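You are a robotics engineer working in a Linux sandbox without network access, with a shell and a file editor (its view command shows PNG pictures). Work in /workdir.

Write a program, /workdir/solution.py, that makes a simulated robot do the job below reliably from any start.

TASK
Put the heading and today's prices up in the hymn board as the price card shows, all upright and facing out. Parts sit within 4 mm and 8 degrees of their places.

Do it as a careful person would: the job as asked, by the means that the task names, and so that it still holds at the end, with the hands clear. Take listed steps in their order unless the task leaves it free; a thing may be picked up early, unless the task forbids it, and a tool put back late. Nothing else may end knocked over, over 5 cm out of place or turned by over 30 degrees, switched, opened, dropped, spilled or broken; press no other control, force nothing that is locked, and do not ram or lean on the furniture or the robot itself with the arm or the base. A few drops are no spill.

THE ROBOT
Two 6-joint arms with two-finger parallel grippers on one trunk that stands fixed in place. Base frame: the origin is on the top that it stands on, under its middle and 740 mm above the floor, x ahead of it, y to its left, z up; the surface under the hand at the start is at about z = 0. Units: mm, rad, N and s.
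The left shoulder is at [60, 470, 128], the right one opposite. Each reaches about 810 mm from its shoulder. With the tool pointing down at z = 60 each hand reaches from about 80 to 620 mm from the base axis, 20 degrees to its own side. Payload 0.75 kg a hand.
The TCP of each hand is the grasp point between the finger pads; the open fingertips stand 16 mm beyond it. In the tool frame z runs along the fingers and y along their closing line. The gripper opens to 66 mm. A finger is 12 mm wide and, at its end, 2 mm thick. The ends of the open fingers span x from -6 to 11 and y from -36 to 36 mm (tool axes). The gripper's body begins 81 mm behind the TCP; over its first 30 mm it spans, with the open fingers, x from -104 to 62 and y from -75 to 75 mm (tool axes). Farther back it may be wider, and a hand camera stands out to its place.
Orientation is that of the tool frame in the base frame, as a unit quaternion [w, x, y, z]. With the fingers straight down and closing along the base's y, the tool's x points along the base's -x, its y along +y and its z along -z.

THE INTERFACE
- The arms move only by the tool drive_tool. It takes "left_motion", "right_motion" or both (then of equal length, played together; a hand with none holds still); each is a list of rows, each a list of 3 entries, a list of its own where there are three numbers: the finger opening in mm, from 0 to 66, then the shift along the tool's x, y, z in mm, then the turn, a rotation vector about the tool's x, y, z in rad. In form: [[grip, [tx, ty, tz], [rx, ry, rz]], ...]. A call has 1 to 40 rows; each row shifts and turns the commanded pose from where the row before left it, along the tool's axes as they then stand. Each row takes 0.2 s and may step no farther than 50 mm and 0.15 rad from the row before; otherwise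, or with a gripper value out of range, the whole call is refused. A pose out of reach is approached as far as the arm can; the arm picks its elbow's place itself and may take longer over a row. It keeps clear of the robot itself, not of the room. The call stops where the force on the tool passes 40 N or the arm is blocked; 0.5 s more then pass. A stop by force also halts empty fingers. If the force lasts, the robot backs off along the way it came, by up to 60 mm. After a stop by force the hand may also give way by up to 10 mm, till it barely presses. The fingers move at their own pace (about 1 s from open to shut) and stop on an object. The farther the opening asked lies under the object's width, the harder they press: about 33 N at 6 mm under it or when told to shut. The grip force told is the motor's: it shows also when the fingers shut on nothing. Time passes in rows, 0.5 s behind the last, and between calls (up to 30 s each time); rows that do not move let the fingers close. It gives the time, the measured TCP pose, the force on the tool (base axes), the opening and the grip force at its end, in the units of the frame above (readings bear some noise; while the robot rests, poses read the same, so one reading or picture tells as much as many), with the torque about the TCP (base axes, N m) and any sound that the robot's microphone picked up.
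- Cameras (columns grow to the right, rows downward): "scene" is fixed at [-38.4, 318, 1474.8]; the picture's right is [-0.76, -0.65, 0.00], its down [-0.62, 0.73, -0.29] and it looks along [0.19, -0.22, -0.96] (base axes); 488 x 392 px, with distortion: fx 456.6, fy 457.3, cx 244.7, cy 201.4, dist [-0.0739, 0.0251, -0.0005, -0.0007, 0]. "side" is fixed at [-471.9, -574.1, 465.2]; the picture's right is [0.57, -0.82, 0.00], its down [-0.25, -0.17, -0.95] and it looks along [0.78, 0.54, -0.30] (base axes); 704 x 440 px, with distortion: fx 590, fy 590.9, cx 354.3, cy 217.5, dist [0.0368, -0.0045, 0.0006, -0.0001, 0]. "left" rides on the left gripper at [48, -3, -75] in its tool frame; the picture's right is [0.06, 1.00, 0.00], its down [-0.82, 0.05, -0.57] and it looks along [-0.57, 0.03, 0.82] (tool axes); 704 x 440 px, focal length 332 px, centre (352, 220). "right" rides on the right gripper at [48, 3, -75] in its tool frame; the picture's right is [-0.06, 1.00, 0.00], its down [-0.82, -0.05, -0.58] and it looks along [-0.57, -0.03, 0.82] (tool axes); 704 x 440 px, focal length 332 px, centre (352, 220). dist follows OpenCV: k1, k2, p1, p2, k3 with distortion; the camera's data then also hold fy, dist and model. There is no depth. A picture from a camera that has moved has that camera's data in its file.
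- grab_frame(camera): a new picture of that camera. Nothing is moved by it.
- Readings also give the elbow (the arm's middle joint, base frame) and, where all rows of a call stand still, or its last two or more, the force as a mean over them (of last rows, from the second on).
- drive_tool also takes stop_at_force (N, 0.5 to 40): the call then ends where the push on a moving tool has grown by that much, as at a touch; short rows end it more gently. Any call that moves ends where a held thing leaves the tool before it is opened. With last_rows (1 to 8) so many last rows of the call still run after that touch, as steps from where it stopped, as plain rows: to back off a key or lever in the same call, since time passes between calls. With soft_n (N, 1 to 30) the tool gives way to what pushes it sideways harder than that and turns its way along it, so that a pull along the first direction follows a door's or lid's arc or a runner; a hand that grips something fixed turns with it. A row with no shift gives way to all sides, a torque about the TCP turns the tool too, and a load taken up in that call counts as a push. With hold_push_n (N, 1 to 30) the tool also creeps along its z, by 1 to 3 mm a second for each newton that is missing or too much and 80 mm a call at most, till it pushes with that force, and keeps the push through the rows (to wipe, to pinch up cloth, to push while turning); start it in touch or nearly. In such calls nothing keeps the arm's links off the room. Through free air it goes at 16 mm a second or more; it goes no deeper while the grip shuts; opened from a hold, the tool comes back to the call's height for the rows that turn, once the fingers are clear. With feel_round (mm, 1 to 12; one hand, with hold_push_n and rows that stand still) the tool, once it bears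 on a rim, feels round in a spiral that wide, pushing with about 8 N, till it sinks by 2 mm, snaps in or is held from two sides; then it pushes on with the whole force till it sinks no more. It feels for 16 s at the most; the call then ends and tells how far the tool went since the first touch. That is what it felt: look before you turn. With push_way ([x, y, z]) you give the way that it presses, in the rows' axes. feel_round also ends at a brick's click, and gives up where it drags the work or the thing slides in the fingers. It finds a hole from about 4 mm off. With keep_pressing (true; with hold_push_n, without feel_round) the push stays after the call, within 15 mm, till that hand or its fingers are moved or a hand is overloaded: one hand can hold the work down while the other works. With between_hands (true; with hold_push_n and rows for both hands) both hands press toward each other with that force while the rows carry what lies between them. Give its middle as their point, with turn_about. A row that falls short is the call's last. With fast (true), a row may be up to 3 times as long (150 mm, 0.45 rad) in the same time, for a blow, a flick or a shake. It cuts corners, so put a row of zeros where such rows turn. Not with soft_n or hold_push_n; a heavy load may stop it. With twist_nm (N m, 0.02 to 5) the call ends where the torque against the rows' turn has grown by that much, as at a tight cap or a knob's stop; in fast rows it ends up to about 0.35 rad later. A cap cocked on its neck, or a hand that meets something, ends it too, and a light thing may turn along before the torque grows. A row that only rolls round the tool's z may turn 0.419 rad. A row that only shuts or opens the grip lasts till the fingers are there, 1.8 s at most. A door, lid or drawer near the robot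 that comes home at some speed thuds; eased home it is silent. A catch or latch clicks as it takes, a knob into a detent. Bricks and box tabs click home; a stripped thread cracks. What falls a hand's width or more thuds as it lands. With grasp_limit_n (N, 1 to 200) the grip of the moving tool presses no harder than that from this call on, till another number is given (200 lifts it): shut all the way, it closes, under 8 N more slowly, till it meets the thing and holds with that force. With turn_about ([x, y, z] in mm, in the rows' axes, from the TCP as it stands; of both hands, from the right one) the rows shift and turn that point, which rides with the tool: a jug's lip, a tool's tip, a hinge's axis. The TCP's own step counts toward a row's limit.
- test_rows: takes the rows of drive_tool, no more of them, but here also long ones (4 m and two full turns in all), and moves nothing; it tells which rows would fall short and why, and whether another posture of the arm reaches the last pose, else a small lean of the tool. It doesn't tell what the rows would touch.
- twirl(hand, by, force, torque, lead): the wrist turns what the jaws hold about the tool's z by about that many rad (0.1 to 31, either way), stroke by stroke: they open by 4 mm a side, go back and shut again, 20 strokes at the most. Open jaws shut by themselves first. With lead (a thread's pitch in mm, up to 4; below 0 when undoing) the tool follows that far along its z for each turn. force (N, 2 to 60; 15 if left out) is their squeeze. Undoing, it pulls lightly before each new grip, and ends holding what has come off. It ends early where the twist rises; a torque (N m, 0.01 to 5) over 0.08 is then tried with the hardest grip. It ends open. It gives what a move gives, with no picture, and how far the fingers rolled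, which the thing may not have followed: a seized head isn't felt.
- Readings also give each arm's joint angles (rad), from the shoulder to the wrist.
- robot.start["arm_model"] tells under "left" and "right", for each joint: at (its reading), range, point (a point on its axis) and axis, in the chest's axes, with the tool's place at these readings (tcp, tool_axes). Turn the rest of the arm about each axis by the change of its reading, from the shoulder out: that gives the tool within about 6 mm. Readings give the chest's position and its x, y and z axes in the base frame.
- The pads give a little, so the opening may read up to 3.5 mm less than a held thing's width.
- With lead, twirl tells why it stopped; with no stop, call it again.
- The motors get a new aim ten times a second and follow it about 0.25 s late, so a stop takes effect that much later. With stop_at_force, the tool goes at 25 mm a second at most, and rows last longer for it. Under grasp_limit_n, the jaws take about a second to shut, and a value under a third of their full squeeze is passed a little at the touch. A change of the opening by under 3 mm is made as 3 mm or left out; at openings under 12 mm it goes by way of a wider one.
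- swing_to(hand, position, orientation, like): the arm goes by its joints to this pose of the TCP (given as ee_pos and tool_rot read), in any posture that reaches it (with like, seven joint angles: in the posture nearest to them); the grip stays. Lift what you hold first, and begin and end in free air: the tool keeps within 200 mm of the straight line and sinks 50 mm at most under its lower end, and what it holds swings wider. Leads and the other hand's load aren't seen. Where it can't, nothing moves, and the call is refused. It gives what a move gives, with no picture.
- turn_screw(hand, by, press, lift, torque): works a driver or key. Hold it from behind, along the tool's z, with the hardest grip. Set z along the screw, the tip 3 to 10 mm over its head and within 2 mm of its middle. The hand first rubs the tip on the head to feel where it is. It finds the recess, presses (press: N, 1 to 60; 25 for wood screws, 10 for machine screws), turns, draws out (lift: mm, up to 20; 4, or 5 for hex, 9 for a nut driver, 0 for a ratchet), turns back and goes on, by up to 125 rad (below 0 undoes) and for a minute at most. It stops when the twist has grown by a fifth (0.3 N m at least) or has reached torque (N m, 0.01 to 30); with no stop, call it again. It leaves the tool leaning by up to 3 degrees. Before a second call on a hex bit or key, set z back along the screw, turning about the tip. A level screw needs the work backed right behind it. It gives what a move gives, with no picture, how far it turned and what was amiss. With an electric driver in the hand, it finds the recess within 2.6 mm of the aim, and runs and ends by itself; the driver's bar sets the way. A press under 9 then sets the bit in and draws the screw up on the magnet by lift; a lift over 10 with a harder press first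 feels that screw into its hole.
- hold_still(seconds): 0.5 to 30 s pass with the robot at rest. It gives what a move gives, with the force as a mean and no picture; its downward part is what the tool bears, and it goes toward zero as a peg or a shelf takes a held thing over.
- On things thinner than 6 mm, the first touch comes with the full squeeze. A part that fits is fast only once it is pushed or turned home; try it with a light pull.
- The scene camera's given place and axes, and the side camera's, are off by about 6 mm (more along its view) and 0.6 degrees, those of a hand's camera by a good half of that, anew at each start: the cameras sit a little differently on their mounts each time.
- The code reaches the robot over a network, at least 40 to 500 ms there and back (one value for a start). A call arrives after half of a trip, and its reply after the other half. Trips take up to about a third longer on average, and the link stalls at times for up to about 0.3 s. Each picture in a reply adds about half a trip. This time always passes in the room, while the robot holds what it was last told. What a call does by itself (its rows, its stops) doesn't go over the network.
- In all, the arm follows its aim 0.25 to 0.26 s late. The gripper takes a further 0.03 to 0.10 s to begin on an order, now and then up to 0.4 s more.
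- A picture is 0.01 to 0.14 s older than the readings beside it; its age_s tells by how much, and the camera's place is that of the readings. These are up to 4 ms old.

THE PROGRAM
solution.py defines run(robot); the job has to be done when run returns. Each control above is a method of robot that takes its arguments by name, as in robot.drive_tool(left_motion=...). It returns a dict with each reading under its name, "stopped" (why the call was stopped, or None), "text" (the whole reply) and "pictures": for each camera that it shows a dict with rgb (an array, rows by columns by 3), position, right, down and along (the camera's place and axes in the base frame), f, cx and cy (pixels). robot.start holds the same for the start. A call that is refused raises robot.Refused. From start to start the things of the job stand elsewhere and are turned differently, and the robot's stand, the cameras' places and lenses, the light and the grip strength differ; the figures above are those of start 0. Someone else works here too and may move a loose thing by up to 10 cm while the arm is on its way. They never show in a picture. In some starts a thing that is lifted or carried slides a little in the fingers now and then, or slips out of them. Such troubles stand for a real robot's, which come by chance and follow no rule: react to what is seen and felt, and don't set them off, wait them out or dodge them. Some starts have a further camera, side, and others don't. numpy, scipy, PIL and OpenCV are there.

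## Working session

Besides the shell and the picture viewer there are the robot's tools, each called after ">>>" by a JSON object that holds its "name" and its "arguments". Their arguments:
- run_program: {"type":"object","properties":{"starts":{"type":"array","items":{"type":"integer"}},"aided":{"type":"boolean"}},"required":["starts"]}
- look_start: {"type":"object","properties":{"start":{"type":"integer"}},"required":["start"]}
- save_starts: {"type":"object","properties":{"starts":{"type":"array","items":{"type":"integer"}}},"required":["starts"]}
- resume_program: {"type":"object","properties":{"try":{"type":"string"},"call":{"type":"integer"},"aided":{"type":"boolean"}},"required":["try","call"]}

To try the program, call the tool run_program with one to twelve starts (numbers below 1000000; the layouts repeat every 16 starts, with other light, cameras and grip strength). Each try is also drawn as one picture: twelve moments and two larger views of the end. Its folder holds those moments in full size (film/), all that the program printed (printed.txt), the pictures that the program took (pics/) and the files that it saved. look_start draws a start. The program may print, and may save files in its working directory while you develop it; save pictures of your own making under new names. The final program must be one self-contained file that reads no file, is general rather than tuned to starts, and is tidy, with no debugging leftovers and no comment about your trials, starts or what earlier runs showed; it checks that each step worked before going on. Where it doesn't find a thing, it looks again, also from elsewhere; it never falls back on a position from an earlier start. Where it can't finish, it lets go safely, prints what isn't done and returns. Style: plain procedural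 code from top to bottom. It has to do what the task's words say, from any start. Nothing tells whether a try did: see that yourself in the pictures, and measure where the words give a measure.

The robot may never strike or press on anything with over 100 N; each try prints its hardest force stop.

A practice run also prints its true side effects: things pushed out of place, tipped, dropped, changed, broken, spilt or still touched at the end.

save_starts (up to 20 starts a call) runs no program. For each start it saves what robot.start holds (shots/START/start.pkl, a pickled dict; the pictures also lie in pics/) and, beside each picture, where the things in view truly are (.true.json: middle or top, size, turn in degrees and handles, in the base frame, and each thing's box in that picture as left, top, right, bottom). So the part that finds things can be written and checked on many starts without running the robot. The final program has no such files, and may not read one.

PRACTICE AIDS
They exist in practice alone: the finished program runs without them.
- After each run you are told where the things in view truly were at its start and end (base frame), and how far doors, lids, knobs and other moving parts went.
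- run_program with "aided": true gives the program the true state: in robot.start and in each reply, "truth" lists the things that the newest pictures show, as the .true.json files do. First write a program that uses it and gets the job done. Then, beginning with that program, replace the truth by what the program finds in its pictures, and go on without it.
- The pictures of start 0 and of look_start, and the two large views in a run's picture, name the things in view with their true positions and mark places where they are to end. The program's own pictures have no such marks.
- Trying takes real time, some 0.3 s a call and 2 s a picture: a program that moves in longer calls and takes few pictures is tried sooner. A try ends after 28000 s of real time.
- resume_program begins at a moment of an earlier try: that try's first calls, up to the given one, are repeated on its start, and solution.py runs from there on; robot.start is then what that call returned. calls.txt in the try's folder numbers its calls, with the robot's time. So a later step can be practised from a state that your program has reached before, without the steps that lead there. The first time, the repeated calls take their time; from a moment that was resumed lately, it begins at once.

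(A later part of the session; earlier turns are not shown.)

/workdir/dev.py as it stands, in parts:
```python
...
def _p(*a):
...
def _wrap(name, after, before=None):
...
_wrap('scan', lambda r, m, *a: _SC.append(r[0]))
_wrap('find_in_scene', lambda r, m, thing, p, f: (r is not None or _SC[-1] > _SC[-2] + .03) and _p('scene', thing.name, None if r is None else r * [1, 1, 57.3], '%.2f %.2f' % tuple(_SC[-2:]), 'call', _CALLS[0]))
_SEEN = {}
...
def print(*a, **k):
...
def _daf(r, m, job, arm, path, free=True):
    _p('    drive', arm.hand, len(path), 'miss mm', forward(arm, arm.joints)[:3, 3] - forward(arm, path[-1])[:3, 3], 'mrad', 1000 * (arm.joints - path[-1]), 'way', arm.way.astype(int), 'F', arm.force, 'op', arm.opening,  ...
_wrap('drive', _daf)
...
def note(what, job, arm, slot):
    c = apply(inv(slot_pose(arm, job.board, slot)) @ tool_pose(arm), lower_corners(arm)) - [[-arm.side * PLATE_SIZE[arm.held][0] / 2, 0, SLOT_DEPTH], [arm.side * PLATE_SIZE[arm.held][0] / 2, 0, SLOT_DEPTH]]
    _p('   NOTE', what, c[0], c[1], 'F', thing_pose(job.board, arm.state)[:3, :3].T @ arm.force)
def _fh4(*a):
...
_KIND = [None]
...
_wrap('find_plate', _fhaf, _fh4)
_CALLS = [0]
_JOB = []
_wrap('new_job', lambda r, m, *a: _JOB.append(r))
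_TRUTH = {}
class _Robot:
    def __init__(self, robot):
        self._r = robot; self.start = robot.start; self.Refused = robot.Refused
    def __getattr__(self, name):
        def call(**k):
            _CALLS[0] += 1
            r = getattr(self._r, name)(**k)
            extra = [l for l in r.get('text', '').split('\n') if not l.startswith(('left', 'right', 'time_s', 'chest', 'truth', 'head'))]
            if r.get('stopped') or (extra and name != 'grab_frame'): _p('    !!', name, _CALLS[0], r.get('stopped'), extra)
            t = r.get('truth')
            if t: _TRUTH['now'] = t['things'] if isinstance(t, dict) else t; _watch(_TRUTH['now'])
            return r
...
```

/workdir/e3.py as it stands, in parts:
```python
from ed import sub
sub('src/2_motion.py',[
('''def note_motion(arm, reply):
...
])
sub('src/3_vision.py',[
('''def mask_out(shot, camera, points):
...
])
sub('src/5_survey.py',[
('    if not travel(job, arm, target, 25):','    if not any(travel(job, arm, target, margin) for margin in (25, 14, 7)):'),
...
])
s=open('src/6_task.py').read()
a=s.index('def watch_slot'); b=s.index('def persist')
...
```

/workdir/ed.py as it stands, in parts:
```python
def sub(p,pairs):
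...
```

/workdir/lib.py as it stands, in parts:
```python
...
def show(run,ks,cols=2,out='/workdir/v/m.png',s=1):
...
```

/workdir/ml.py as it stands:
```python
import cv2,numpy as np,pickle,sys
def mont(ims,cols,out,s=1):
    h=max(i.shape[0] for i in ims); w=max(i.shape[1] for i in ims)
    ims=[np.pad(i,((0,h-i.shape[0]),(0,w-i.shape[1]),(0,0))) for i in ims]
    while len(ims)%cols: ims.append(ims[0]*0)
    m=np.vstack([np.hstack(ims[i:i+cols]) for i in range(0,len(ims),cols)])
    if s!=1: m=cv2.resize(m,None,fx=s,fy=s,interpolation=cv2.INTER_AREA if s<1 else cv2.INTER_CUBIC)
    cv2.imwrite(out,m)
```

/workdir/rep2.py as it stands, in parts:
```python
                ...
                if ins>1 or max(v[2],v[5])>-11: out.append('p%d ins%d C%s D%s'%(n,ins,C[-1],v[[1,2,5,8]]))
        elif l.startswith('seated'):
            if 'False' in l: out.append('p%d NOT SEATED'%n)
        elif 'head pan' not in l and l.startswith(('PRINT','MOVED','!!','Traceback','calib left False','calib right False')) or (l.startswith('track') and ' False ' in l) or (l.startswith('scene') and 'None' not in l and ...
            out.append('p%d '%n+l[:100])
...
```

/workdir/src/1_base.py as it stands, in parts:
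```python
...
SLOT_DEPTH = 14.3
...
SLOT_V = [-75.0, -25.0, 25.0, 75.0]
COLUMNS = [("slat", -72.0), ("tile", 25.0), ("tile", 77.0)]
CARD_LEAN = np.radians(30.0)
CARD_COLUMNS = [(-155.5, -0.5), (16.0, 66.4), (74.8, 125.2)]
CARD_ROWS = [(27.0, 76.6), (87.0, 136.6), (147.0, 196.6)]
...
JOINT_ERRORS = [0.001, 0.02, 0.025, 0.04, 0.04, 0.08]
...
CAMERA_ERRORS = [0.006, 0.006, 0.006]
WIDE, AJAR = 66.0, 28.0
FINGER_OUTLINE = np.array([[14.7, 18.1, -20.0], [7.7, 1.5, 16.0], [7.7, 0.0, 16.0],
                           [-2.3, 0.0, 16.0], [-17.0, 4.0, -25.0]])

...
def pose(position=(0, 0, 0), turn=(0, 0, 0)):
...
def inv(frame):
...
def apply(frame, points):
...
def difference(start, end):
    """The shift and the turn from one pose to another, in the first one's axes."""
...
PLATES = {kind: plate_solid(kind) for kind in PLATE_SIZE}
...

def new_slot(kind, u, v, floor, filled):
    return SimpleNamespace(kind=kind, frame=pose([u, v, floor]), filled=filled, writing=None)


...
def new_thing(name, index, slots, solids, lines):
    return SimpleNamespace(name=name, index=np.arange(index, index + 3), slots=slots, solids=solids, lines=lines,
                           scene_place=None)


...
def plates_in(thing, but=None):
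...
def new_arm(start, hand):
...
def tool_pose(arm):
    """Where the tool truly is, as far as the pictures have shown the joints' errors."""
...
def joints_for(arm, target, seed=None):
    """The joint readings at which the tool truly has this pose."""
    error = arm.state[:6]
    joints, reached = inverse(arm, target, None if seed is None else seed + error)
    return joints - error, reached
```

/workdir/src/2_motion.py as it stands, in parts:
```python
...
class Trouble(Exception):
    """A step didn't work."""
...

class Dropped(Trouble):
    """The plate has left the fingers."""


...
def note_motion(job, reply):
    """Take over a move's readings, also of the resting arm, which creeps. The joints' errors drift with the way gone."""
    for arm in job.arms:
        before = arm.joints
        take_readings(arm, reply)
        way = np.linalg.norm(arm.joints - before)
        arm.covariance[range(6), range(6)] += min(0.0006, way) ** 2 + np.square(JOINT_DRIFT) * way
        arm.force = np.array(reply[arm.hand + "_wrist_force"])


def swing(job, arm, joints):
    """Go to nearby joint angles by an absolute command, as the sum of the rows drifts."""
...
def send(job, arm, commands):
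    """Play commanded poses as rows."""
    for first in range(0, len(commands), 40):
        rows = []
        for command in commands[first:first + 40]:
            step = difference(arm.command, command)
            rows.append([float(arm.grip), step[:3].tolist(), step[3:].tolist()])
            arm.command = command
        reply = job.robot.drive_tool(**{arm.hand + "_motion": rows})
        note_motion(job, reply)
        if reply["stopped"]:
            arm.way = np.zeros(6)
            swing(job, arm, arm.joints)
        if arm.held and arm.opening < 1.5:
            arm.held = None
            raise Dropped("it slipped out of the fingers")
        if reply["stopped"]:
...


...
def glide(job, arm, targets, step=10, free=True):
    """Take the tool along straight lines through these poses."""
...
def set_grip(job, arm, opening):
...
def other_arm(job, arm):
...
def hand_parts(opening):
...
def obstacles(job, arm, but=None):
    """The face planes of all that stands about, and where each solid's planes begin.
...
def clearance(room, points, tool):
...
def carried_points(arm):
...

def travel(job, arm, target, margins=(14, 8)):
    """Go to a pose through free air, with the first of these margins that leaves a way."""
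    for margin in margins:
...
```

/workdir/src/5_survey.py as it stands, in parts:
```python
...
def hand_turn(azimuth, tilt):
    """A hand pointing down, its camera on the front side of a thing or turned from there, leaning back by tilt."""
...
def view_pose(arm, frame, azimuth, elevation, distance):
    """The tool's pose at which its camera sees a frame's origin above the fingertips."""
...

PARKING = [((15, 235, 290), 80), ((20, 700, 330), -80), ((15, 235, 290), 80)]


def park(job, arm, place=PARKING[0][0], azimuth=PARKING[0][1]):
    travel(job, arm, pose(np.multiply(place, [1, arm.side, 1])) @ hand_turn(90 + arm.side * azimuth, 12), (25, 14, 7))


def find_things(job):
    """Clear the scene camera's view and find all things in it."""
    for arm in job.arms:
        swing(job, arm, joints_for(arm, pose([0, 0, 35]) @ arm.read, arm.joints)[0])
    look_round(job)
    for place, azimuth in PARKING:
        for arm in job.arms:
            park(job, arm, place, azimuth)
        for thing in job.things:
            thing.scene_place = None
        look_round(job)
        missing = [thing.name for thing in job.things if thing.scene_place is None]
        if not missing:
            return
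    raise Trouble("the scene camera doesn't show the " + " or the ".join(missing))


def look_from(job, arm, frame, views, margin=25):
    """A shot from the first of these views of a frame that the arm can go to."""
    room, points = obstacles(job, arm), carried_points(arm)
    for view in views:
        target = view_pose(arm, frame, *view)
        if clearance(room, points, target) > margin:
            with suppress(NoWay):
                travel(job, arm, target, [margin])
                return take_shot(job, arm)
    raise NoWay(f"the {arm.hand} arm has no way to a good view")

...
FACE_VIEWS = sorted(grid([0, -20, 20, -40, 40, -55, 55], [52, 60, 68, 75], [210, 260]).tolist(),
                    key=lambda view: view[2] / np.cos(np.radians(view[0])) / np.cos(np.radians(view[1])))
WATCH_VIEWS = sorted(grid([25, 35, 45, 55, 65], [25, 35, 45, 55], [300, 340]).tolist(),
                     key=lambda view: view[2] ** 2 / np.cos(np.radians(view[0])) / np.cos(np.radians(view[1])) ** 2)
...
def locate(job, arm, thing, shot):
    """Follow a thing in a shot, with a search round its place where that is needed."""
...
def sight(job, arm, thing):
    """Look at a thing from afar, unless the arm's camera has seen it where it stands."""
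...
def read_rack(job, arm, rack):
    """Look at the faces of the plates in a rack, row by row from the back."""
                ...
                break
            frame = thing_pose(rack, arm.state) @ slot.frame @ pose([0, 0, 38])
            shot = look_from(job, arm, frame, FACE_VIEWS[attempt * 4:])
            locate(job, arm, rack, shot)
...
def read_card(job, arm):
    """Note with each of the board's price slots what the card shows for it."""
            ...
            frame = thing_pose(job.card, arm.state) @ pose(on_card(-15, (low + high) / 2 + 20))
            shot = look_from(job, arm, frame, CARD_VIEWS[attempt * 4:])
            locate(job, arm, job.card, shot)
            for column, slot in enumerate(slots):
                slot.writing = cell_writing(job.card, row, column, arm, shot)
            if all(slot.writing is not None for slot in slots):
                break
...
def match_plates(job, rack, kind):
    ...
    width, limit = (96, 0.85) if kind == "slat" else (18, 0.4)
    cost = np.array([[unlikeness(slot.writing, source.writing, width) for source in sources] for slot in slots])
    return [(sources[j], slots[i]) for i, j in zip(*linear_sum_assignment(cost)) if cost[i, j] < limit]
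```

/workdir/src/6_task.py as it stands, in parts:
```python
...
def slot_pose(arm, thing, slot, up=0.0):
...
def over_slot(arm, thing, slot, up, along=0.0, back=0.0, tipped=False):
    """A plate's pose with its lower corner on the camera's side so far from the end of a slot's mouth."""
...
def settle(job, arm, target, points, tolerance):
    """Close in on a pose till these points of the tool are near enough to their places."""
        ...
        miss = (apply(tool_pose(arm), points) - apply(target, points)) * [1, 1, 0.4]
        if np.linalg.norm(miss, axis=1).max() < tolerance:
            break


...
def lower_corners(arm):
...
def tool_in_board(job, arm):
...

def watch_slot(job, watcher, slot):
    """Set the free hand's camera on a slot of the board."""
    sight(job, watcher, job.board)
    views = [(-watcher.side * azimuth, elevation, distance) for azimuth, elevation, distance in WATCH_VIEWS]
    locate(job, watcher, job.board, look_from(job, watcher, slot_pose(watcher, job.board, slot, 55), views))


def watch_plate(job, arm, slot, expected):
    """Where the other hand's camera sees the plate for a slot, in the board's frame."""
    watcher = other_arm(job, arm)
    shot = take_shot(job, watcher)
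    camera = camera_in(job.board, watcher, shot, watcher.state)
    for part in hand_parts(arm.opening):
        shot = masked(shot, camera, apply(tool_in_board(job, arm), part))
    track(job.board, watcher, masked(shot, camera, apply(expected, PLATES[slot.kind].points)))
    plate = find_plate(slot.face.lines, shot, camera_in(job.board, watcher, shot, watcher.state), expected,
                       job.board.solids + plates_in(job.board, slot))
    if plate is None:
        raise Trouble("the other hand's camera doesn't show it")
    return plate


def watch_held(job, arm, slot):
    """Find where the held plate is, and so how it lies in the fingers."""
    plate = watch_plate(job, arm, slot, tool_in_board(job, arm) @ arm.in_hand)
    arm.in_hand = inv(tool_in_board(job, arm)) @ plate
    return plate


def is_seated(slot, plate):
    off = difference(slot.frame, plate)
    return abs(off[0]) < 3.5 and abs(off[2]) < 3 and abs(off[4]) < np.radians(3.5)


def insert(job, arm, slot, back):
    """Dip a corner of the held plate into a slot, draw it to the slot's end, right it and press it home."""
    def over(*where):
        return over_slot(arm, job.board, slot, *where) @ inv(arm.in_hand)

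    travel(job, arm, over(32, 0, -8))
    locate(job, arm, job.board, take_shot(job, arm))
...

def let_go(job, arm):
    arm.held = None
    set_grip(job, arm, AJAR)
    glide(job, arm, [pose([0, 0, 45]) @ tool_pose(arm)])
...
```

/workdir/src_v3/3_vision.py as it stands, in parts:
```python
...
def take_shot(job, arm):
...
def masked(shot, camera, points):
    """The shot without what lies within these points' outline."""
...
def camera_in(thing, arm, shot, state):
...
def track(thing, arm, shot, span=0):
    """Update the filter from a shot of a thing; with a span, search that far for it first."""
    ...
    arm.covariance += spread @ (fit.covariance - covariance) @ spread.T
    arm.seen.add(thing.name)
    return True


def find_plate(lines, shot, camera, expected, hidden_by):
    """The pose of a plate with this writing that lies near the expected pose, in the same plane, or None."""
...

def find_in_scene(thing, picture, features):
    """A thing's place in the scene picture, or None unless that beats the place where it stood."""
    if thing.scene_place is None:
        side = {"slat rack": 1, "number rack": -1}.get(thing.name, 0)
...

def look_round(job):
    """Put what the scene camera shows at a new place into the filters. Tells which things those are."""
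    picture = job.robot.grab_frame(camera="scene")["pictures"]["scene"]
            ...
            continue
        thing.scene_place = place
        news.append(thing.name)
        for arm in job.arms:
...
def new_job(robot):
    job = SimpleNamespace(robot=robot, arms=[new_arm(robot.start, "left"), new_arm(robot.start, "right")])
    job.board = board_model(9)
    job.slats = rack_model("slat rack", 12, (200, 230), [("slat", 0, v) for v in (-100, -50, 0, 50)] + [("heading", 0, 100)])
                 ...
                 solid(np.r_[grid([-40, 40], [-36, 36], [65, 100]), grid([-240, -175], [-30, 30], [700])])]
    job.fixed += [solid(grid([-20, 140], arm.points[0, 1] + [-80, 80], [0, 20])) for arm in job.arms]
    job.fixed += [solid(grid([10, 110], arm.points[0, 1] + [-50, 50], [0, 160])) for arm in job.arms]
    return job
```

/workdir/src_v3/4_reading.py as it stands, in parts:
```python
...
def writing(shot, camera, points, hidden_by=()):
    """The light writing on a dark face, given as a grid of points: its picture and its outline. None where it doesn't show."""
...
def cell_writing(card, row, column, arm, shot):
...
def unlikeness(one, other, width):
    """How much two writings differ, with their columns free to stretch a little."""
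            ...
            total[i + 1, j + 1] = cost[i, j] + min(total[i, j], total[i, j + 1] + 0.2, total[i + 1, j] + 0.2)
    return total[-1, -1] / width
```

```bash
cd /workdir && python - <<'E'
from ed import sub
sub('src/1_base.py',[
('''scene_place=None)''','''scene_place=None, confirmed=False)'''),
('''COLUMNS = [("slat", -72.0), ("tile", 25.0), ("tile", 77.0)]''','''COLUMNS = [("slat", -72.0), ("tile", 25.0), ("tile", 77.0)]
SLOT_NAMES = [f"the {row} row's {part}" for row in ("bottom", "middle", "top")
              for part in ("slat", "first digit", "second digit")] + ["the heading"]'''),
('''def new_slot(kind, u, v, floor, filled):
    return SimpleNamespace(kind=kind, frame=pose([u, v, floor]), filled=filled, writing=None)''',
'''def new_slot(kind, u, v, floor, filled):
    """A slot. Its writing is that of its plate's face; what the card shows for it is wanted."""
    return SimpleNamespace(kind=kind, frame=pose([u, v, floor]), filled=filled, writing=None, wanted=None, done=False)'''),
('''    return joints - error, reached


''','''    return joints - error, reached
'''),
])
sub('src/2_motion.py',[
('''class Dropped(Trouble):
    """The plate has left the fingers."""''','''class Astray(Trouble):
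    """A plate has left the fingers and isn't known to stand in its slot."""'''),
('raise Dropped(','raise Astray('),
('margins=(14, 8)','margins=(25, 14, 7)'),
('''        arm.force = np.array(reply[arm.hand + "_wrist_force"])
''',''),
])
sub('src/3_vision.py',[
('''    arm.seen.add(thing.name)
''','''    arm.seen.add(thing.name)
    thing.confirmed = True
'''),
('''def find_in_scene(thing, picture, features):
    """A thing's place in the scene picture, or None unless that beats the place where it stood."""
    if thing.scene_place is None:''','''def find_in_scene(thing, picture, features, anywhere):
    """A thing's place in the scene picture: anywhere, or else a nearby one that beats its old place. Or None."""
    if anywhere:'''),
('''def look_round(job):
    """Put what the scene camera shows at a new place into the filters. Tells which things those are."""''',
'''def look_round(job, afresh=False):
    """Put what the scene camera shows at a new place into the filters, and tell which things those are.

    Afresh, it searches the whole table for what no hand camera has confirmed.
    """'''),
('find_in_scene(thing, picture, features)\n        if place','find_in_scene(thing, picture, features, afresh and not thing.confirmed)\n        if place'),
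('        thing.scene_place = place\n','        thing.scene_place, thing.confirmed = place, False\n'),
('''new_arm(robot.start, "right")])
''','''new_arm(robot.start, "right")], failures=0)
'''),
('''for arm in job.arms]
    return job

''','''for arm in job.arms]
    return job
'''),
])
sub('src/4_reading.py',[])
sub('src/5_survey.py',[
('''PARKING = [((15, 235, 290), 80), ((20, 700, 330), -80), ((15, 235, 290), 80)]


def park(job, arm, place=PARKING[0][0], azimuth=PARKING[0][1]):
    travel(job, arm, pose(np.multiply(place, [1, arm.side, 1])) @ hand_turn(90 + arm.side * azimuth, 12), (25, 14, 7))


def find_things(job):
    """Clear the scene camera's view and find all things in it."""
    for arm in job.arms:
        swing(job, arm, joints_for(arm, pose([0, 0, 35]) @ arm.read, arm.joints)[0])
    look_round(job)
    for place, azimuth in PARKING:
        for arm in job.arms:
            park(job, arm, place, azimuth)
        for thing in job.things:
            thing.scene_place = None
        look_round(job)
        missing = [thing.name for thing in job.things if thing.scene_place is None]
        if not missing:
            return
    raise Trouble("the scene camera doesn't show the " + " or the ".join(missing))


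def look_from(job, arm, frame, views, margin=25):
    """A shot from the first of these views of a frame that the arm can go to."""
    room, points = obstacles(job, arm), carried_points(arm)
    for view in views:
        target = view_pose(arm, frame, *view)
        if clearance(room, points, target) > margin:
            with suppress(NoWay):
                travel(job, arm, target, [margin])
                return take_shot(job, arm)
    raise''','''def park(job, arm, outside=False):
    """Take an arm out of the way, beside its shoulder. It first rises from what it is close to."""
    if clearance(obstacles(job, arm), carried_points(arm), tool_pose(arm)) < 7:
        glide(job, arm, [pose([0, 0, 30]) @ tool_pose(arm)], 3, False)
    (x, y, z), azimuth = ((20, 700, 330), -80) if outside else ((15, 235, 290), 80)
    travel(job, arm, pose([x, arm.side * y, z]) @ hand_turn(90 + arm.side * azimuth, 12))


def find_things(job):
    """Clear the scene camera's view and find all things in it."""
    for arm in job.arms:
        swing(job, arm, joints_for(arm, pose([0, 0, 35]) @ arm.read, arm.joints)[0])
    look_round(job, afresh=True)
    missing = [thing.name for thing in job.things]
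    for outside in (False, True, False):
        for arm in job.arms:
            park(job, arm, outside)
        found = look_round(job, afresh=True)
        missing = [name for name in missing if name not in found]
        if not missing:
            return
    raise Trouble("the scene camera doesn't show the " + " or the ".join(missing))


def look_from(job, arm, frame, views, skip=0):
    """A shot from the first of these views of a frame that the arm can go to; after failures, from a later one."""
    room, points = obstacles(job, arm), carried_points(arm)
    targets = [view_pose(arm, frame, *view) for view in views]
    targets = [target for target in targets if clearance(room, points, target) > 25 and joints_for(arm, target)[1]]
    skip = 2 * (skip + job.failures)
    for target in targets[skip:] + targets[:skip]:
        with suppress(NoWay):
            travel(job, arm, target, [25])
            return take_shot(job, arm)
    raise'''),
('FACE_VIEWS[attempt * 4:]','FACE_VIEWS, attempt'),
('CARD_VIEWS[attempt * 4:]','CARD_VIEWS, attempt'),
('''                slot.writing = cell_writing(job.card, row, column, arm, shot)
            if all(slot.writing is not None for slot in slots):''','''                slot.wanted = cell_writing(job.card, row, column, arm, shot)
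            if all(slot.wanted is not None for slot in slots):'''),
('unlikeness(slot.writing, source.writing, width)','unlikeness(slot.wanted, source.writing, width)'),
])
s=open('src/6_task.py').read()
head=s[:s.index('def watch_slot')]
head=head.replace('''        if np.linalg.norm(miss, axis=1).max() < tolerance:
            break
''','''        miss = np.linalg.norm(miss, axis=1).max()
        if miss < tolerance:
            break
    if miss > 4 * tolerance:
        raise Trouble(f"the {arm.hand} hand doesn't get to its place")
''')
tail='''def watch_slot(job, watcher, slot):
    """Set the free hand's camera on a slot of the board."""
    sight(job, watcher, job.board)
    views = [(-watcher.side * azimuth, elevation, distance) for azimuth, elevation, distance in WATCH_VIEWS]
    locate(job, watcher, job.board, look_from(job, watcher, slot_pose(watcher, job.board, slot, 55), views))


def watch_plate(job, arm, slot, expected):
    """Where the other hand's camera sees the plate for a slot, in the board's frame, or None."""
    watcher = other_arm(job, arm)
    shot = take_shot(job, watcher)
    camera = camera_in(job.board, watcher, shot, watcher.state)
    for part in hand_parts(arm.opening):
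        shot = masked(shot, camera, apply(tool_in_board(job, arm), part))
    track(job.board, watcher, masked(shot, camera, apply(expected, PLATES[slot.kind].points)))
    return find_plate(slot.writing.lines, shot, camera_in(job.board, watcher, shot, watcher.state), expected,
                      job.board.solids + plates_in(job.board, slot))


def watch_held(job, arm, slot):
    """Find where the held plate is, and so how it lies in the fingers."""
    plate = watch_plate(job, arm, slot, tool_in_board(job, arm) @ arm.in_hand)
    if plate is None:
        raise Trouble("the other hand's camera doesn't show the plate")
    arm.in_hand = inv(tool_in_board(job, arm)) @ plate
    return plate


def is_seated(slot, plate):
    if plate is None:
        return False
    off = difference(slot.frame, plate)
    return abs(off[0]) < 3.5 and abs(off[2]) < 3 and abs(off[4]) < np.radians(3.5)


def lower_in(job, arm, thing, slot, back):
    """Dip a corner of the held plate into a slot, draw it to the slot's end, right it and press it home."""
    settle(job, arm, over_slot(arm, thing, slot, 4, -5, back, True) @ inv(arm.in_hand), lower_corners(arm), 0.8)
    for up, along, tipped in ((-7, -5, True), (-7, 2, True), (-8, 2, False),
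                              (-SLOT_DEPTH - 3, 0, False), (-SLOT_DEPTH, 0, False)):
        glide(job, arm, [over_slot(arm, thing, slot, up, along, back, tipped) @ inv(arm.in_hand)], 2, False)


def insert(job, arm, slot, back):
    """Try to seat the held plate in a slot of the board, aiming so far behind its middle."""
    travel(job, arm, over_slot(arm, job.board, slot, 32, 0, -8) @ inv(arm.in_hand))
    locate(job, arm, job.board, take_shot(job, arm))
    watch_held(job, arm, slot)
    glide(job, arm, [over_slot(arm, job.board, slot, 12, -5, back, True) @ inv(arm.in_hand)])
    locate(job, arm, job.board, take_shot(job, arm))
    lower_in(job, arm, job.board, slot, back)
    if is_seated(slot, watch_held(job, arm, slot)):
        return True
    glide(job, arm, [pose([0, 0, 25]) @ tool_pose(arm)], 3, False)
    return False


def let_go(job, arm, slot):
    arm.held, slot.filled = None, True
    set_grip(job, arm, AJAR)
    glide(job, arm, [pose([0, 0, 45]) @ tool_pose(arm)])
    set_grip(job, arm, WIDE)


def place(job, arm, slot):
    """Seat the held plate in a slot of the board."""
    look_round(job)
    sight(job, arm, job.board)
    watch_slot(job, other_arm(job, arm), slot)
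    if not any(insert(job, arm, slot, back) for back in (0, 0, 1.2, -1.2)):
        raise Trouble("the plate doesn't go into its slot")


def put_back(job, arm, rack, source):
    """Stand the held plate where it came from."""
    sight(job, arm, rack)
    travel(job, arm, over_slot(arm, rack, source, 32) @ inv(arm.in_hand))
    track(rack, arm, take_shot(job, arm))
    lower_in(job, arm, rack, source, 0)


def look_into(job, arm, thing, slot):
    """The pose of a slot's plate where a look shows it in that slot, else None."""
    slot.filled = True
    sight(job, arm, thing)
    for attempt in range(2):
        shot = look_from(job, arm, slot_pose(arm, thing, slot, 38), FACE_VIEWS, attempt)
        camera = camera_in(thing, arm, shot, arm.state)
        locate(job, arm, thing, masked(shot, camera, apply(slot.frame, PLATES[slot.kind].points)))
        plate = find_plate(slot.writing.lines, shot, camera_in(thing, arm, shot, arm.state), slot.frame,
                           thing.solids + plates_in(thing, slot))
        if plate is not None:
            return plate
    slot.filled = False
    return None


# ---------------------------------------------------------------- the job

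def regroup(job, arm):
    """Draw back and look at everything afresh."""
    look_round(job)
    for each in (other_arm(job, arm), arm):
        park(job, each, outside=job.failures == 2)
        if not each.held:
            set_grip(job, each, WIDE)
        each.seen.clear()
        each.covariance += np.diag(np.r_[np.multiply(JOINT_ERRORS, 0.3), np.zeros(3), np.tile([12, 12, 0.04], 4)] ** 2)
    look_round(job, afresh=True)


def persist(step, job, arm, *arguments):
    """Do a step, with a fresh look after each failure."""
    for job.failures in range(4):
        try:
            if job.failures:
                regroup(job, arm)
            return step(job, arm, *arguments)
        except Astray:
            raise
        except (Trouble, job.robot.Refused) as trouble:
            print(f"{step.__name__}: {trouble}")
    raise Trouble(f"{step.__name__} failed again and again")


def put_up(job, arm, rack, source, slot):
    """Bring a plate into its slot of the board. Where that goes wrong, see where it is and take it anew."""
    slot.writing = source.writing
    for _ in range(3):
        try:
            persist(pick, job, arm, rack, source, slot)
            persist(place, job, arm, slot)
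            let_go(job, arm, slot)
            if is_seated(slot, watch_plate(job, arm, slot, slot.frame)):
                return True
        except Trouble as trouble:
            print(trouble)
        if arm.held:
            persist(put_back, job, arm, rack, source)
            let_go(job, arm, source)
        persist(regroup, job, arm)
        if is_seated(slot, persist(look_into, job, arm, job.board, slot)):
            return True
        if slot.filled:
            rack, source = job.board, slot
        elif persist(look_into, job, arm, rack, source) is None:
            break
    return False


def fill_board(job):
    """The digits first, then the slats, and last the heading, which would stand in the hands' way."""
    left, right = job.arms
    find_things(job)
    persist(learn_arm, job, left)
    park(job, left)
    persist(learn_arm, job, right)
    persist(read_card, job, right)
    for arm, rack, kind in ((right, job.tiles, "tile"), (left, job.slats, "slat")):
        park(job, other_arm(job, arm))
        for source, slot in persist(choose_plates, job, arm, rack, kind):
            slot.done = put_up(job, arm, rack, source, slot)


def run(robot):
    job = new_job(robot)
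    try:
        fill_board(job)
    except (Trouble, robot.Refused) as trouble:
        print(trouble)
    for arm in job.arms:
        with suppress(Trouble, robot.Refused):
            park(job, arm)
    missing = [name for name, slot in zip(SLOT_NAMES, job.board.slots) if not slot.done]
    print("Not done: " + ", ".join(missing) if missing else "The heading and all prices are up.")
'''
open('src/6_task.py','w').write(head+tail)
E
tail -45 src/5_survey.py
```

```text
def sight(job, arm, thing):
    """Look at a thing from afar, unless the arm's camera has seen it where it stands."""
    if thing.name not in arm.seen:
        frame = thing_pose(thing, arm.state) @ pose([0, 0, 90 if thing is job.board else 40])
        views = grid(-arm.side * np.array([60, 30, 90, 0]), [55, 65, 45], [290, 250, 210])
        locate(job, arm, thing, look_from(job, arm, frame, views))


def read_rack(job, arm, rack):
    """Look at the faces of the plates in a rack, row by row from the back."""
    for slot in sorted(rack.slots, key=lambda slot: (-slot.frame[1, 3], abs(slot.frame[0, 3]))):
        for attempt in range(4):
            if slot.writing is not None:
                break
            frame = thing_pose(rack, arm.state) @ slot.frame @ pose([0, 0, 38])
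            shot = look_from(job, arm, frame, FACE_VIEWS, attempt)
            locate(job, arm, rack, shot)
            for other in rack.slots:
                if other.writing is None and other.frame[1, 3] == slot.frame[1, 3]:
                    other.writing = face_writing(rack, other, arm, shot)


def read_card(job, arm):
    """Note with each of the board's price slots what the card shows for it."""
    for row, (low, high) in enumerate(CARD_ROWS):
        slots = job.board.slots[3 * row:3 * row + 3]
        for attempt in range(4):
            frame = thing_pose(job.card, arm.state) @ pose(on_card(-15, (low + high) / 2 + 20))
            shot = look_from(job, arm, frame, CARD_VIEWS, attempt)
            locate(job, arm, job.card, shot)
            for column, slot in enumerate(slots):
                slot.wanted = cell_writing(job.card, row, column, arm, shot)
            if all(slot.wanted is not None for slot in slots):
                break
        else:
            raise Trouble("the price card can't be read")


def match_plates(job, rack, kind):
    """Pairs of a plate in the rack and its slot in the board, from the lowest row up."""
    sources = [slot for slot in rack.slots if slot.kind == kind and slot.writing is not None]
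    slots = [slot for slot in job.board.slots if slot.kind == kind]
    width, limit = (96, 0.85) if kind == "slat" else (18, 0.4)
    cost = np.array([[unlikeness(slot.wanted, source.writing, width) for source in sources] for slot in slots])
    return [(sources[j], slots[i]) for i, j in zip(*linear_sum_assignment(cost)) if cost[i, j] < limit]
```

```bash
cd /workdir && python - <<'E'
from ed import sub
s=open('src/5_survey.py').read()
s=s[:s.index('def match_plates')]+'''def choose_plates(job, arm, rack):
    """Pairs of a plate in the rack and its slot in the board, from the lowest row up."""
    if job.failures:
        read_card(job, job.arms[1])
    read_rack(job, arm, rack)
    kinds = {source.kind for source in rack.slots}
    slots = [slot for slot in job.board.slots if slot.kind in kinds]
    cost = np.array([[mismatch(source, slot) for source in rack.slots] for slot in slots])
    pairs = [(rack.slots[j], slots[i]) for i, j in zip(*linear_sum_assignment(cost)) if cost[i, j] < 1]
    if len(pairs) < len(slots) and job.failures < RETRIES:
        raise Trouble(f"the {rack.name} doesn't show all that the card asks for")
    return pairs
'''
open('src/5_survey.py','w').write(s)
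sub('src/5_survey.py',[
('''row by row from the back."""
''','''row by row from the back."""
    for slot in rack.slots:
        slot.writing = None
'''),
])
sub('src/4_reading.py',[
('''    return total[-1, -1] / width
''','''    return total[-1, -1] / width


def mismatch(source, slot):
    """Under 1 where the plate in a rack's slot shows what the card wants for a slot of the board."""
    if source.kind != slot.kind or source.writing is None:
        return 10.0
    if slot.kind == "heading":
        return 0.0
    width, limit = (96, 0.85) if slot.kind == "slat" else (18, 0.4)
    return unlikeness(slot.wanted, source.writing, width) / limit
'''),
])
sub('src/1_base.py',[('WIDE, AJAR = 66.0, 28.0\n','WIDE, AJAR = 66.0, 28.0\nRETRIES = 3\n')])
sub('src/6_task.py',[
('''    for job.failures in range(4):
        try:
            if job.failures:
''','''    for failures in range(RETRIES + 1):
        job.failures = failures
        try:
            if failures:
'''),
('''    for arm, rack, kind in ((right, job.tiles, "tile"), (left, job.slats, "slat")):
        park(job, other_arm(job, arm))
        for source, slot in persist(choose_plates, job, arm, rack, kind):''','''    for arm, rack in ((right, job.tiles), (left, job.slats)):
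        park(job, other_arm(job, arm))
        for source, slot in persist(choose_plates, job, arm, rack):'''),
('''def let_go(job, arm, slot):
    arm.held, slot.filled = None, True
''','''def let_go(job, arm):
    arm.held = None
'''),
('''        raise Trouble("the plate doesn't go into its slot")
''','''        raise Trouble("the plate doesn't go into its slot")
    slot.filled = True
'''),
('''    lower_in(job, arm, rack, source, 0)
''','''    lower_in(job, arm, rack, source, 0)
    source.filled = True


def set_down(job, arm):
    """Leave a plate that can go nowhere else on the table, under the parked hand."""
    height = apply(tool_pose(arm), lower_corners(arm))[:, 2].min()
    glide(job, arm, [pose([0, 0, 2 - height]) @ tool_pose(arm)], free=False)
    let_go(job, arm)
'''),
('let_go(job, arm, slot)','let_go(job, arm)'),
('let_go(job, arm, source)','let_go(job, arm)'),
('''            park(job, arm)
    missing''','''            park(job, arm)
            if arm.held:
                set_down(job, arm)
    missing'''),
])
sub('dev.py',[
("lambda r, m, thing, p, f: (r is","lambda r, m, thing, p, f, anywhere: (r is"),
("'F', arm.force, ","'F', _FORCE.get(arm.hand), "),
("@ arm.force)","@ _FORCE[arm.hand])"),
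("_CALLS = [0]\n","""_CALLS = [0]
_FORCE = {}
_STEP = [None, None, 0]
_wrap('lower_in', lambda *a: _STEP.__setitem__(0, None), lambda job, arm, thing, slot, back: _STEP.__setitem__(slice(0, 3), [thing, slot, 0]))
def _gaf(r, m, job, arm, targets, step=10, free=True):
    if _STEP[0] is job.board and step == 2 and arm.held:
        note(['corner', 'end', 'upright', 'down', 'relax'][_STEP[2]], job, arm, _STEP[1]); _STEP[2] += 1
_wrap('glide', _gaf)
_wrap('linear_sum_assignment', lambda r, m, cost: _p('MATCH', ' '.join('%d:%.2f/%.2f' % (j, cost[i, j], min(c for k, c in enumerate(cost[i]) if k != j and (len(cost) < 6 or {k, j} != {0, 7}))) for i, j in zip(*r))))
_wrap('look_into', lambda r, m, job, arm, thing, slot: _p('PRINT look_into', thing.name, None if r is None else difference(slot.frame, r)), lambda job, arm, thing, slot: _KIND.__setitem__(0, slot.kind))
"""),
("            t = r.get('truth')\n","            _FORCE.update({h: np.array(r[h + '_wrist_force']) for h in ('left', 'right') if h + '_wrist_force' in r})\n            t = r.get('truth')\n"),
])
sub('rep2.py',[("'PRINT','MOVED'","'PRINT','MATCH','MOVED'"),("        elif l.startswith('seated')","        elif 'all prices are up' in l: pass\n        elif l.startswith('seated')")])
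E
sh mk.sh
```

```text
(no output)
```

>>> {"name": "run_program", "arguments": {"starts": [25,26,27,28,29,86], "aided": true}}

```text
start 25: the program ran to its end; ended at 666 s after 419 calls; force stops 0; side effects: none; picture: runs/020_start25/film.png
truly, at the start (base frame, mm): hymn board middle [258.0, 55.0, 111.0], turned -94.0 degrees; heading board middle [402.0, 350.0, 50.0], turned -104.0 degrees; tea slat middle [354.0, 362.0, 38.0], turned -104.0 degrees; number eight tile middle [274.0, -203.0, 38.0], turned -102.0 degrees; number zero tile middle [203.0, -250.0, 38.0], turned -102.0 degrees; coffee slat middle [208.0, 400.0, 38.0], turned -104.0 degrees; number nine tile middle [132.0, -296.0, 38.0], turned -102.0 degrees; number five tile middle [262.0, -262.0, 38.0], turned -102.0 degrees; doughnut slat middle [305.0, 375.0, 38.0], turned -104.0 degrees; number six tile middle [216.0, -191.0, 38.0], turned -102.0 degrees; number five tile middle [157.0, -178.0, 38.0], turned -102.0 degrees; cocoa slat middle [257.0, 387.0, 38.0], turned -104.0 degrees; number rack middle [203.0, -250.0, 9.0], turned -102.0 degrees; number two tile middle [249.0, -321.0, 38.0], turned -102.0 degrees; number three tile middle [144.0, -237.0, 38.0], turned -102.0 degrees; slat rack middle [305.0, 375.0, 9.0], turned -104.0 degrees
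truly, at the end (base frame, mm): hymn board middle [258.0, 55.0, 111.0], turned -94.0 degrees; heading board middle [332.0, 51.0, 212.0], turned -93.0 degrees; tea slat middle [287.0, 125.0, 148.0], turned -94.0 degrees; number eight tile middle [281.0, 29.0, 148.0], turned -94.0 degrees; number zero tile middle [278.0, -23.0, 148.0], turned -93.0 degrees; coffee slat middle [238.0, 129.0, 96.0], turned -94.0 degrees; number nine tile middle [231.0, 32.0, 96.0], turned -93.0 degrees; number five tile middle [228.0, -19.0, 96.0], turned -93.0 degrees; doughnut slat middle [187.0, 133.0, 44.0], turned -94.0 degrees; number six tile middle [182.0, 35.0, 44.0], turned -93.0 degrees; number five tile middle [178.0, -16.0, 44.0], turned -93.0 degrees; number three tile middle [143.0, -237.0, 38.0], turned -102.0 degrees; number seven tile middle [189.0, -308.0, 38.0], turned -102.0 degrees; number rack middle [201.0, -250.0, 9.0], turned -102.0 degrees; number two tile middle [248.0, -321.0, 38.0], turned -102.0 degrees; cocoa slat middle [256.0, 388.0, 38.0], turned -104.0 degrees
The heading and all prices are up.

start 26: the program ran to its end; ended at 750 s after 439 calls; force stops 0; side effects: none; picture: runs/020_start26/film.png
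truly, at the start (base frame, mm): hymn board middle [283.0, -64.0, 111.0], turned -91.0 degrees; heading board middle [308.0, 254.0, 50.0], turned -89.0 degrees; tea slat middle [258.0, 252.0, 38.0], turned -89.0 degrees; number eight tile middle [325.0, -280.0, 38.0], turned -84.0 degrees; number zero tile middle [272.0, -346.0, 38.0], turned -84.0 degrees; coffee slat middle [108.0, 249.0, 38.0], turned -89.0 degrees; number nine tile middle [219.0, -413.0, 38.0], turned -84.0 degrees; number five tile middle [332.0, -340.0, 38.0], turned -84.0 degrees; doughnut slat middle [208.0, 251.0, 38.0], turned -89.0 degrees; number six tile middle [266.0, -287.0, 38.0], turned -84.0 degrees; number five tile middle [206.0, -293.0, 38.0], turned -84.0 degrees; number two tile middle [338.0, -400.0, 38.0], turned -84.0 degrees; number three tile middle [212.0, -353.0, 38.0], turned -84.0 degrees; number seven tile middle [279.0, -406.0, 38.0], turned -84.0 degrees; price card middle [510.0, -383.0, 133.0], turned -93.0 degrees; number rack middle [272.0, -346.0, 9.0], turned -84.0 degrees
truly, at the end (base frame, mm): hymn board middle [324.0, -21.0, 111.0], turned -89.0 degrees; heading board middle [399.0, -20.0, 212.0], turned -89.0 degrees; tea slat middle [347.0, 52.0, 148.0], turned -89.0 degrees; number eight tile middle [349.0, -46.0, 148.0], turned -89.0 degrees; number zero tile middle [350.0, -98.0, 148.0], turned -89.0 degrees; coffee slat middle [298.0, 49.0, 96.0], turned -89.0 degrees; number nine tile middle [299.0, -48.0, 96.0], turned -89.0 degrees; number five tile middle [301.0, -99.0, 96.0], turned -88.0 degrees; doughnut slat middle [248.0, 49.0, 44.0], turned -89.0 degrees; number six tile middle [249.0, -48.0, 44.0], turned -88.0 degrees; number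 five tile middle [250.0, -101.0, 44.0], turned -89.0 degrees; cocoa slat middle [158.0, 250.0, 38.0], turned -89.0 degrees; number three tile middle [212.0, -353.0, 38.0], turned -84.0 degrees; slat rack middle [208.0, 251.0, 9.0], turned -89.0 degrees; number rack middle [272.0, -347.0, 9.0], turned -84.0 degrees; number seven tile middle [278.0, -406.0, 38.0], turned -84.0 degrees
learn_arm: the board has been moved
The heading and all prices are up.

start 27: the program ran to its end; ended at 821 s after 417 calls; force stops 0; side effects: none; picture: runs/020_start27/film.png
truly, at the start (base frame, mm): hymn board middle [330.0, 52.0, 111.0], turned -81.0 degrees; heading board middle [411.0, 352.0, 50.0], turned -103.0 degrees; tea slat middle [362.0, 363.0, 38.0], turned -103.0 degrees; number eight tile middle [241.0, -188.0, 38.0], turned -80.0 degrees; number zero tile middle [192.0, -257.0, 38.0], turned -80.0 degrees; coffee slat middle [216.0, 397.0, 38.0], turned -103.0 degrees; number nine tile middle [143.0, -326.0, 38.0], turned -80.0 degrees; number five tile middle [251.0, -247.0, 38.0], turned -80.0 degrees; doughnut slat middle [313.0, 374.0, 38.0], turned -103.0 degrees; number six tile middle [182.0, -198.0, 38.0], turned -80.0 degrees; number five tile middle [123.0, -208.0, 38.0], turned -80.0 degrees; number two tile middle [261.0, -306.0, 38.0], turned -80.0 degrees; number seven tile middle [202.0, -316.0, 38.0], turned -80.0 degrees; number rack middle [192.0, -257.0, 9.0], turned -80.0 degrees; number three tile middle [133.0, -267.0, 38.0], turned -80.0 degrees; cocoa slat middle [264.0, 386.0, 38.0], turned -103.0 degrees
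truly, at the end (base frame, mm): hymn board middle [330.0, 52.0, 111.0], turned -81.0 degrees; heading board middle [403.0, 63.0, 212.0], turned -81.0 degrees; tea slat middle [344.0, 126.0, 148.0], turned -81.0 degrees; number eight tile middle [358.0, 30.0, 148.0], turned -81.0 degrees; number zero tile middle [366.0, -21.0, 148.0], turned -81.0 degrees; coffee slat middle [294.0, 119.0, 96.0], turned -81.0 degrees; number nine tile middle [309.0, 23.0, 96.0], turned -81.0 degrees; number five tile middle [317.0, -28.0, 96.0], turned -81.0 degrees; doughnut slat middle [245.0, 112.0, 44.0], turned -81.0 degrees; number six tile middle [259.0, 15.0, 44.0], turned -81.0 degrees; number five tile middle [267.0, -35.0, 44.0], turned -81.0 degrees; number three tile middle [133.0, -267.0, 38.0], turned -81.0 degrees; number seven tile middle [201.0, -317.0, 38.0], turned -81.0 degrees; number rack middle [192.0, -258.0, 9.0], turned -81.0 degrees; number two tile middle [261.0, -308.0, 38.0], turned -81.0 degrees; cocoa slat middle [264.0, 386.0, 38.0], turned -103.0 degrees
The heading and all prices are up.

start 28: the program ran to its end; ended at 657 s after 422 calls; force stops 0; side effects: none; picture: runs/020_start28/film.png
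truly, at the start (base frame, mm): hymn board middle [282.0, -44.0, 111.0], turned -84.0 degrees; heading board middle [435.0, 251.0, 50.0], turned -110.0 degrees; tea slat middle [389.0, 268.0, 38.0], turned -110.0 degrees; number eight tile middle [358.0, -295.0, 38.0], turned -73.0 degrees; number zero tile middle [318.0, -370.0, 38.0], turned -73.0 degrees; coffee slat middle [248.0, 320.0, 38.0], turned -110.0 degrees; number nine tile middle [279.0, -445.0, 38.0], turned -73.0 degrees; number five tile middle [376.0, -352.0, 38.0], turned -73.0 degrees; doughnut slat middle [342.0, 286.0, 38.0], turned -110.0 degrees; number six tile middle [301.0, -312.0, 38.0], turned -73.0 degrees; number five tile middle [243.0, -330.0, 38.0], turned -73.0 degrees; number two tile middle [393.0, -410.0, 38.0], turned -73.0 degrees; number three tile middle [261.0, -387.0, 38.0], turned -73.0 degrees; number seven tile middle [336.0, -427.0, 38.0], turned -73.0 degrees; number rack middle [318.0, -370.0, 9.0], turned -73.0 degrees; price card middle [595.0, -409.0, 133.0], turned -97.0 degrees
truly, at the end (base frame, mm): hymn board middle [282.0, -44.0, 111.0], turned -84.0 degrees; heading board middle [356.0, -36.0, 212.0], turned -84.0 degrees; tea slat middle [299.0, 29.0, 148.0], turned -84.0 degrees; number eight tile middle [310.0, -67.0, 148.0], turned -83.0 degrees; number zero tile middle [316.0, -118.0, 148.0], turned -83.0 degrees; coffee slat middle [250.0, 24.0, 96.0], turned -84.0 degrees; number nine tile middle [260.0, -72.0, 96.0], turned -83.0 degrees; number five tile middle [216.0, -129.0, 44.0], turned -83.0 degrees; doughnut slat middle [199.0, 18.0, 44.0], turned -84.0 degrees; number six tile middle [211.0, -78.0, 44.0], turned -83.0 degrees;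 number five tile middle [266.0, -124.0, 96.0], turned -83.0 degrees; number three tile middle [259.0, -388.0, 38.0], turned -73.0 degrees; cocoa slat middle [293.0, 304.0, 38.0], turned -110.0 degrees; number rack middle [317.0, -371.0, 9.0], turned -73.0 degrees; slat rack middle [340.0, 286.0, 9.0], turned -110.0 degrees
The heading and all prices are up.

start 29: the program ran to its end; ended at 745 s after 421 calls; force stops 0; side effects: none; picture: runs/020_start29/film.png
truly, at the start (base frame, mm): hymn board middle [282.0, 50.0, 111.0], turned -95.0 degrees; heading board middle [433.0, 333.0, 50.0], turned -98.0 degrees; tea slat middle [384.0, 340.0, 38.0], turned -98.0 degrees; number eight tile middle [383.0, -210.0, 38.0], turned -83.0 degrees; number zero tile middle [331.0, -278.0, 38.0], turned -83.0 degrees; coffee slat middle [235.0, 361.0, 38.0], turned -98.0 degrees; number nine tile middle [279.0, -345.0, 38.0], turned -83.0 degrees; number five tile middle [390.0, -270.0, 38.0], turned -83.0 degrees; doughnut slat middle [334.0, 347.0, 38.0], turned -98.0 degrees; number six tile middle [323.0, -218.0, 38.0], turned -83.0 degrees; number five tile middle [264.0, -226.0, 38.0], turned -83.0 degrees; number three tile middle [271.0, -285.0, 38.0], turned -83.0 degrees; number rack middle [331.0, -278.0, 9.0], turned -83.0 degrees; number seven tile middle [339.0, -337.0, 38.0], turned -83.0 degrees; number two tile middle [398.0, -329.0, 38.0], turned -83.0 degrees; cocoa slat middle [285.0, 354.0, 38.0], turned -98.0 degrees
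truly, at the end (base frame, mm): hymn board middle [282.0, 50.0, 111.0], turned -95.0 degrees; heading board middle [357.0, 44.0, 212.0], turned -95.0 degrees; tea slat middle [313.0, 120.0, 148.0], turned -95.0 degrees; number eight tile middle [305.0, 24.0, 148.0], turned -95.0 degrees; number zero tile middle [300.0, -28.0, 148.0], turned -95.0 degrees; coffee slat middle [263.0, 124.0, 96.0], turned -95.0 degrees; number nine tile middle [255.0, 27.0, 96.0], turned -96.0 degrees; number five tile middle [200.0, -20.0, 44.0], turned -95.0 degrees; doughnut slat middle [214.0, 129.0, 44.0], turned -95.0 degrees; number six tile middle [205.0, 32.0, 44.0], turned -95.0 degrees; number five tile middle [250.0, -25.0, 96.0], turned -95.0 degrees; number three tile middle [272.0, -285.0, 38.0], turned -83.0 degrees; cocoa slat middle [283.0, 354.0, 38.0], turned -98.0 degrees; number seven tile middle [339.0, -337.0, 38.0], turned -83.0 degrees; number rack middle [331.0, -278.0, 9.0], turned -83.0 degrees; slat rack middle [333.0, 347.0, 9.0], turned -98.0 degrees
The heading and all prices are up.

start 86: the program ran to its end; ended at 714 s after 424 calls; force stops 0; side effects: none; picture: runs/020_start86/film.png
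truly, at the start (base frame, mm): hymn board middle [286.0, 38.0, 111.0], turned -87.0 degrees; heading board middle [528.0, 356.0, 50.0], turned -81.0 degrees; tea slat middle [478.0, 348.0, 38.0], turned -81.0 degrees; number eight tile middle [252.0, -182.0, 38.0], turned -74.0 degrees; number zero tile middle [210.0, -256.0, 38.0], turned -74.0 degrees; coffee slat middle [330.0, 324.0, 38.0], turned -81.0 degrees; number nine tile middle [169.0, -330.0, 38.0], turned -74.0 degrees; number five tile middle [268.0, -240.0, 38.0], turned -74.0 degrees; doughnut slat middle [429.0, 340.0, 38.0], turned -81.0 degrees; number six tile middle [194.0, -199.0, 38.0], turned -74.0 degrees; number five tile middle [137.0, -215.0, 38.0], turned -74.0 degrees; price card middle [527.0, -228.0, 133.0], turned -97.0 degrees; number two tile middle [284.0, -298.0, 38.0], turned -74.0 degrees; cocoa slat middle [380.0, 332.0, 38.0], turned -81.0 degrees; number rack middle [210.0, -256.0, 9.0], turned -74.0 degrees; number seven tile middle [227.0, -314.0, 38.0], turned -74.0 degrees
truly, at the end (base frame, mm): hymn board middle [186.0, 54.0, 111.0], turned -90.0 degrees; heading board middle [261.0, 53.0, 212.0], turned -90.0 degrees; tea slat middle [212.0, 125.0, 148.0], turned -90.0 degrees; number eight tile middle [211.0, 28.0, 148.0], turned -90.0 degrees; number zero tile middle [211.0, -23.0, 148.0], turned -90.0 degrees; coffee slat middle [162.0, 126.0, 96.0], turned -91.0 degrees; number nine tile middle [161.0, 28.0, 96.0], turned -90.0 degrees; number five tile middle [161.0, -24.0, 96.0], turned -90.0 degrees; doughnut slat middle [111.0, 126.0, 44.0], turned -91.0 degrees; number six tile middle [110.0, 29.0, 44.0], turned -91.0 degrees; number five tile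 middle [111.0, -22.0, 44.0], turned -91.0 degrees; number three tile middle [152.0, -273.0, 38.0], turned -75.0 degrees; number seven tile middle [226.0, -315.0, 38.0], turned -75.0 degrees; number rack middle [210.0, -257.0, 9.0], turned -75.0 degrees; number two tile middle [284.0, -299.0, 38.0], turned -75.0 degrees
learn_arm: the board has been moved
The heading and all prices are up.
```

```bash
cd /workdir && python rep2.py $(ls runs | tail -1 | cut -c1-3)
```

```text
## 020_start25 10 slides [] Cv 0.9 Cz -8..-5 F10
    p0 MATCH 3:0.07/1.71 0:0.03/1.96 2:0.02/1.73 7:0.04/1.96 6:0.07/1.45 4:0.11/1.50
    p6 MATCH 2:0.36/1.54 0:0.49/1.23 3:0.22/1.75 4:0.00/10.00
## 020_start26 10 slides ['-1,-12,0°'] Cv 0.7 Cz -9..-5 F8
    p0 MOVED hymn board [283.0, -64.0, 111.0] -91.0 [324.0, -21.0, 111.0] -89.0 call 12
    p0 scene hymn board [330.  -27.5 -88. ] 0.24 0.46 call 18
    p0 PRINT learn_arm: the board has been moved
    p0 scene hymn board [330. -30. -88.] 0.46 0.49 call 26
    p0 scene slat rack [210. 245. -88.] 0.63 0.65 call 26
    p0 scene number rack [ 280.  -347.5  -83. ] 0.67 0.71 call 26
    p0 scene price card [ 422.5 -380.   -94. ] 0.65 0.66 call 26
    p0 MATCH 3:0.04/1.66 0:0.03/1.97 2:0.04/1.76 7:0.09/2.02 6:0.02/1.50 4:0.04/1.41
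    p6 MATCH 2:0.41/1.57 0:0.49/1.28 3:0.17/1.67 4:0.00/10.00
    p10 track#116 left slat rack 0 False share 0.36 n 80 sur 1.2 at [ -1.   98.8 134.5] jump [0. 0. 0.] [0. 
    p10 track#118 left slat rack 0 False share 0.69 n 102 sur 2.0 at [-0.4 99.3 77.1] jump [0. 0. 0.] [0. 0.
## 020_start27 10 slides [] Cv 0.9 Cz -8..-1 F7
    p0 MATCH 3:0.05/1.78 0:0.06/2.00 2:0.04/1.65 7:0.11/1.97 6:0.05/1.53 4:0.06/1.47
    p6 MATCH 2:0.33/1.55 0:0.54/1.25 3:0.25/1.75 4:0.00/10.00
## 020_start28 10 slides ['-0,-6,0°', '-0,-6,-0°'] Cv 0.6 Cz -7..-5 F11
    p0 MATCH 3:0.08/1.73 7:0.09/1.87 2:0.16/1.76 0:0.04/1.90 6:0.19/1.60 4:0.04/1.43
    p6 MATCH 2:0.37/1.59 0:0.53/1.24 3:0.30/1.76 4:0.00/10.00
## 020_start29 10 slides [] Cv 0.8 Cz -9..-5 F11
    p0 MATCH 3:0.09/1.66 7:0.11/1.92 2:0.04/1.84 0:0.03/1.93 6:0.07/1.53 4:0.04/1.56
    p6 MATCH 2:0.38/1.59 0:0.52/1.24 3:0.18/1.70 4:0.00/10.00
## 020_start86 10 slides [] Cv 0.6 Cz -8..-5 F13
    p0 MOVED hymn board [286.0, 38.0, 111.0] -87.0 [186.0, 54.0, 111.0] -90.0 call 12
    p0 scene hymn board [182.5  50.  -90. ] -0.04 0.44 call 18
    p0 PRINT learn_arm: the board has been moved
    p0 scene hymn board [182.5  50.  -90. ] 0.37 0.43 call 26
    p0 scene slat rack [420. 335. -82.] 0.52 0.67 call 26
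    p0 scene number rack [ 207.5 -255.   -73. ] 0.54 0.59 call 26
    p0 scene price card [ 432.5 -217.5  -97. ] 0.96 0.97 call 26
    p0 MATCH 3:0.04/1.78 0:0.07/1.89 2:0.04/1.85 7:0.14/1.93 6:0.24/1.50 4:0.08/1.54
    p6 MATCH 2:0.48/1.58 0:0.47/1.28 3:0.20/1.72 4:0.00/10.00
    p7 #91 True 0.79 n111 e[-0.5  0.7 -0.3]
```

```bash
cd /workdir && python - <<'E'
from lib import *
show('020_start26',[116,117,118,105],2,s=1.2)
E
```

```text
(no output)
```

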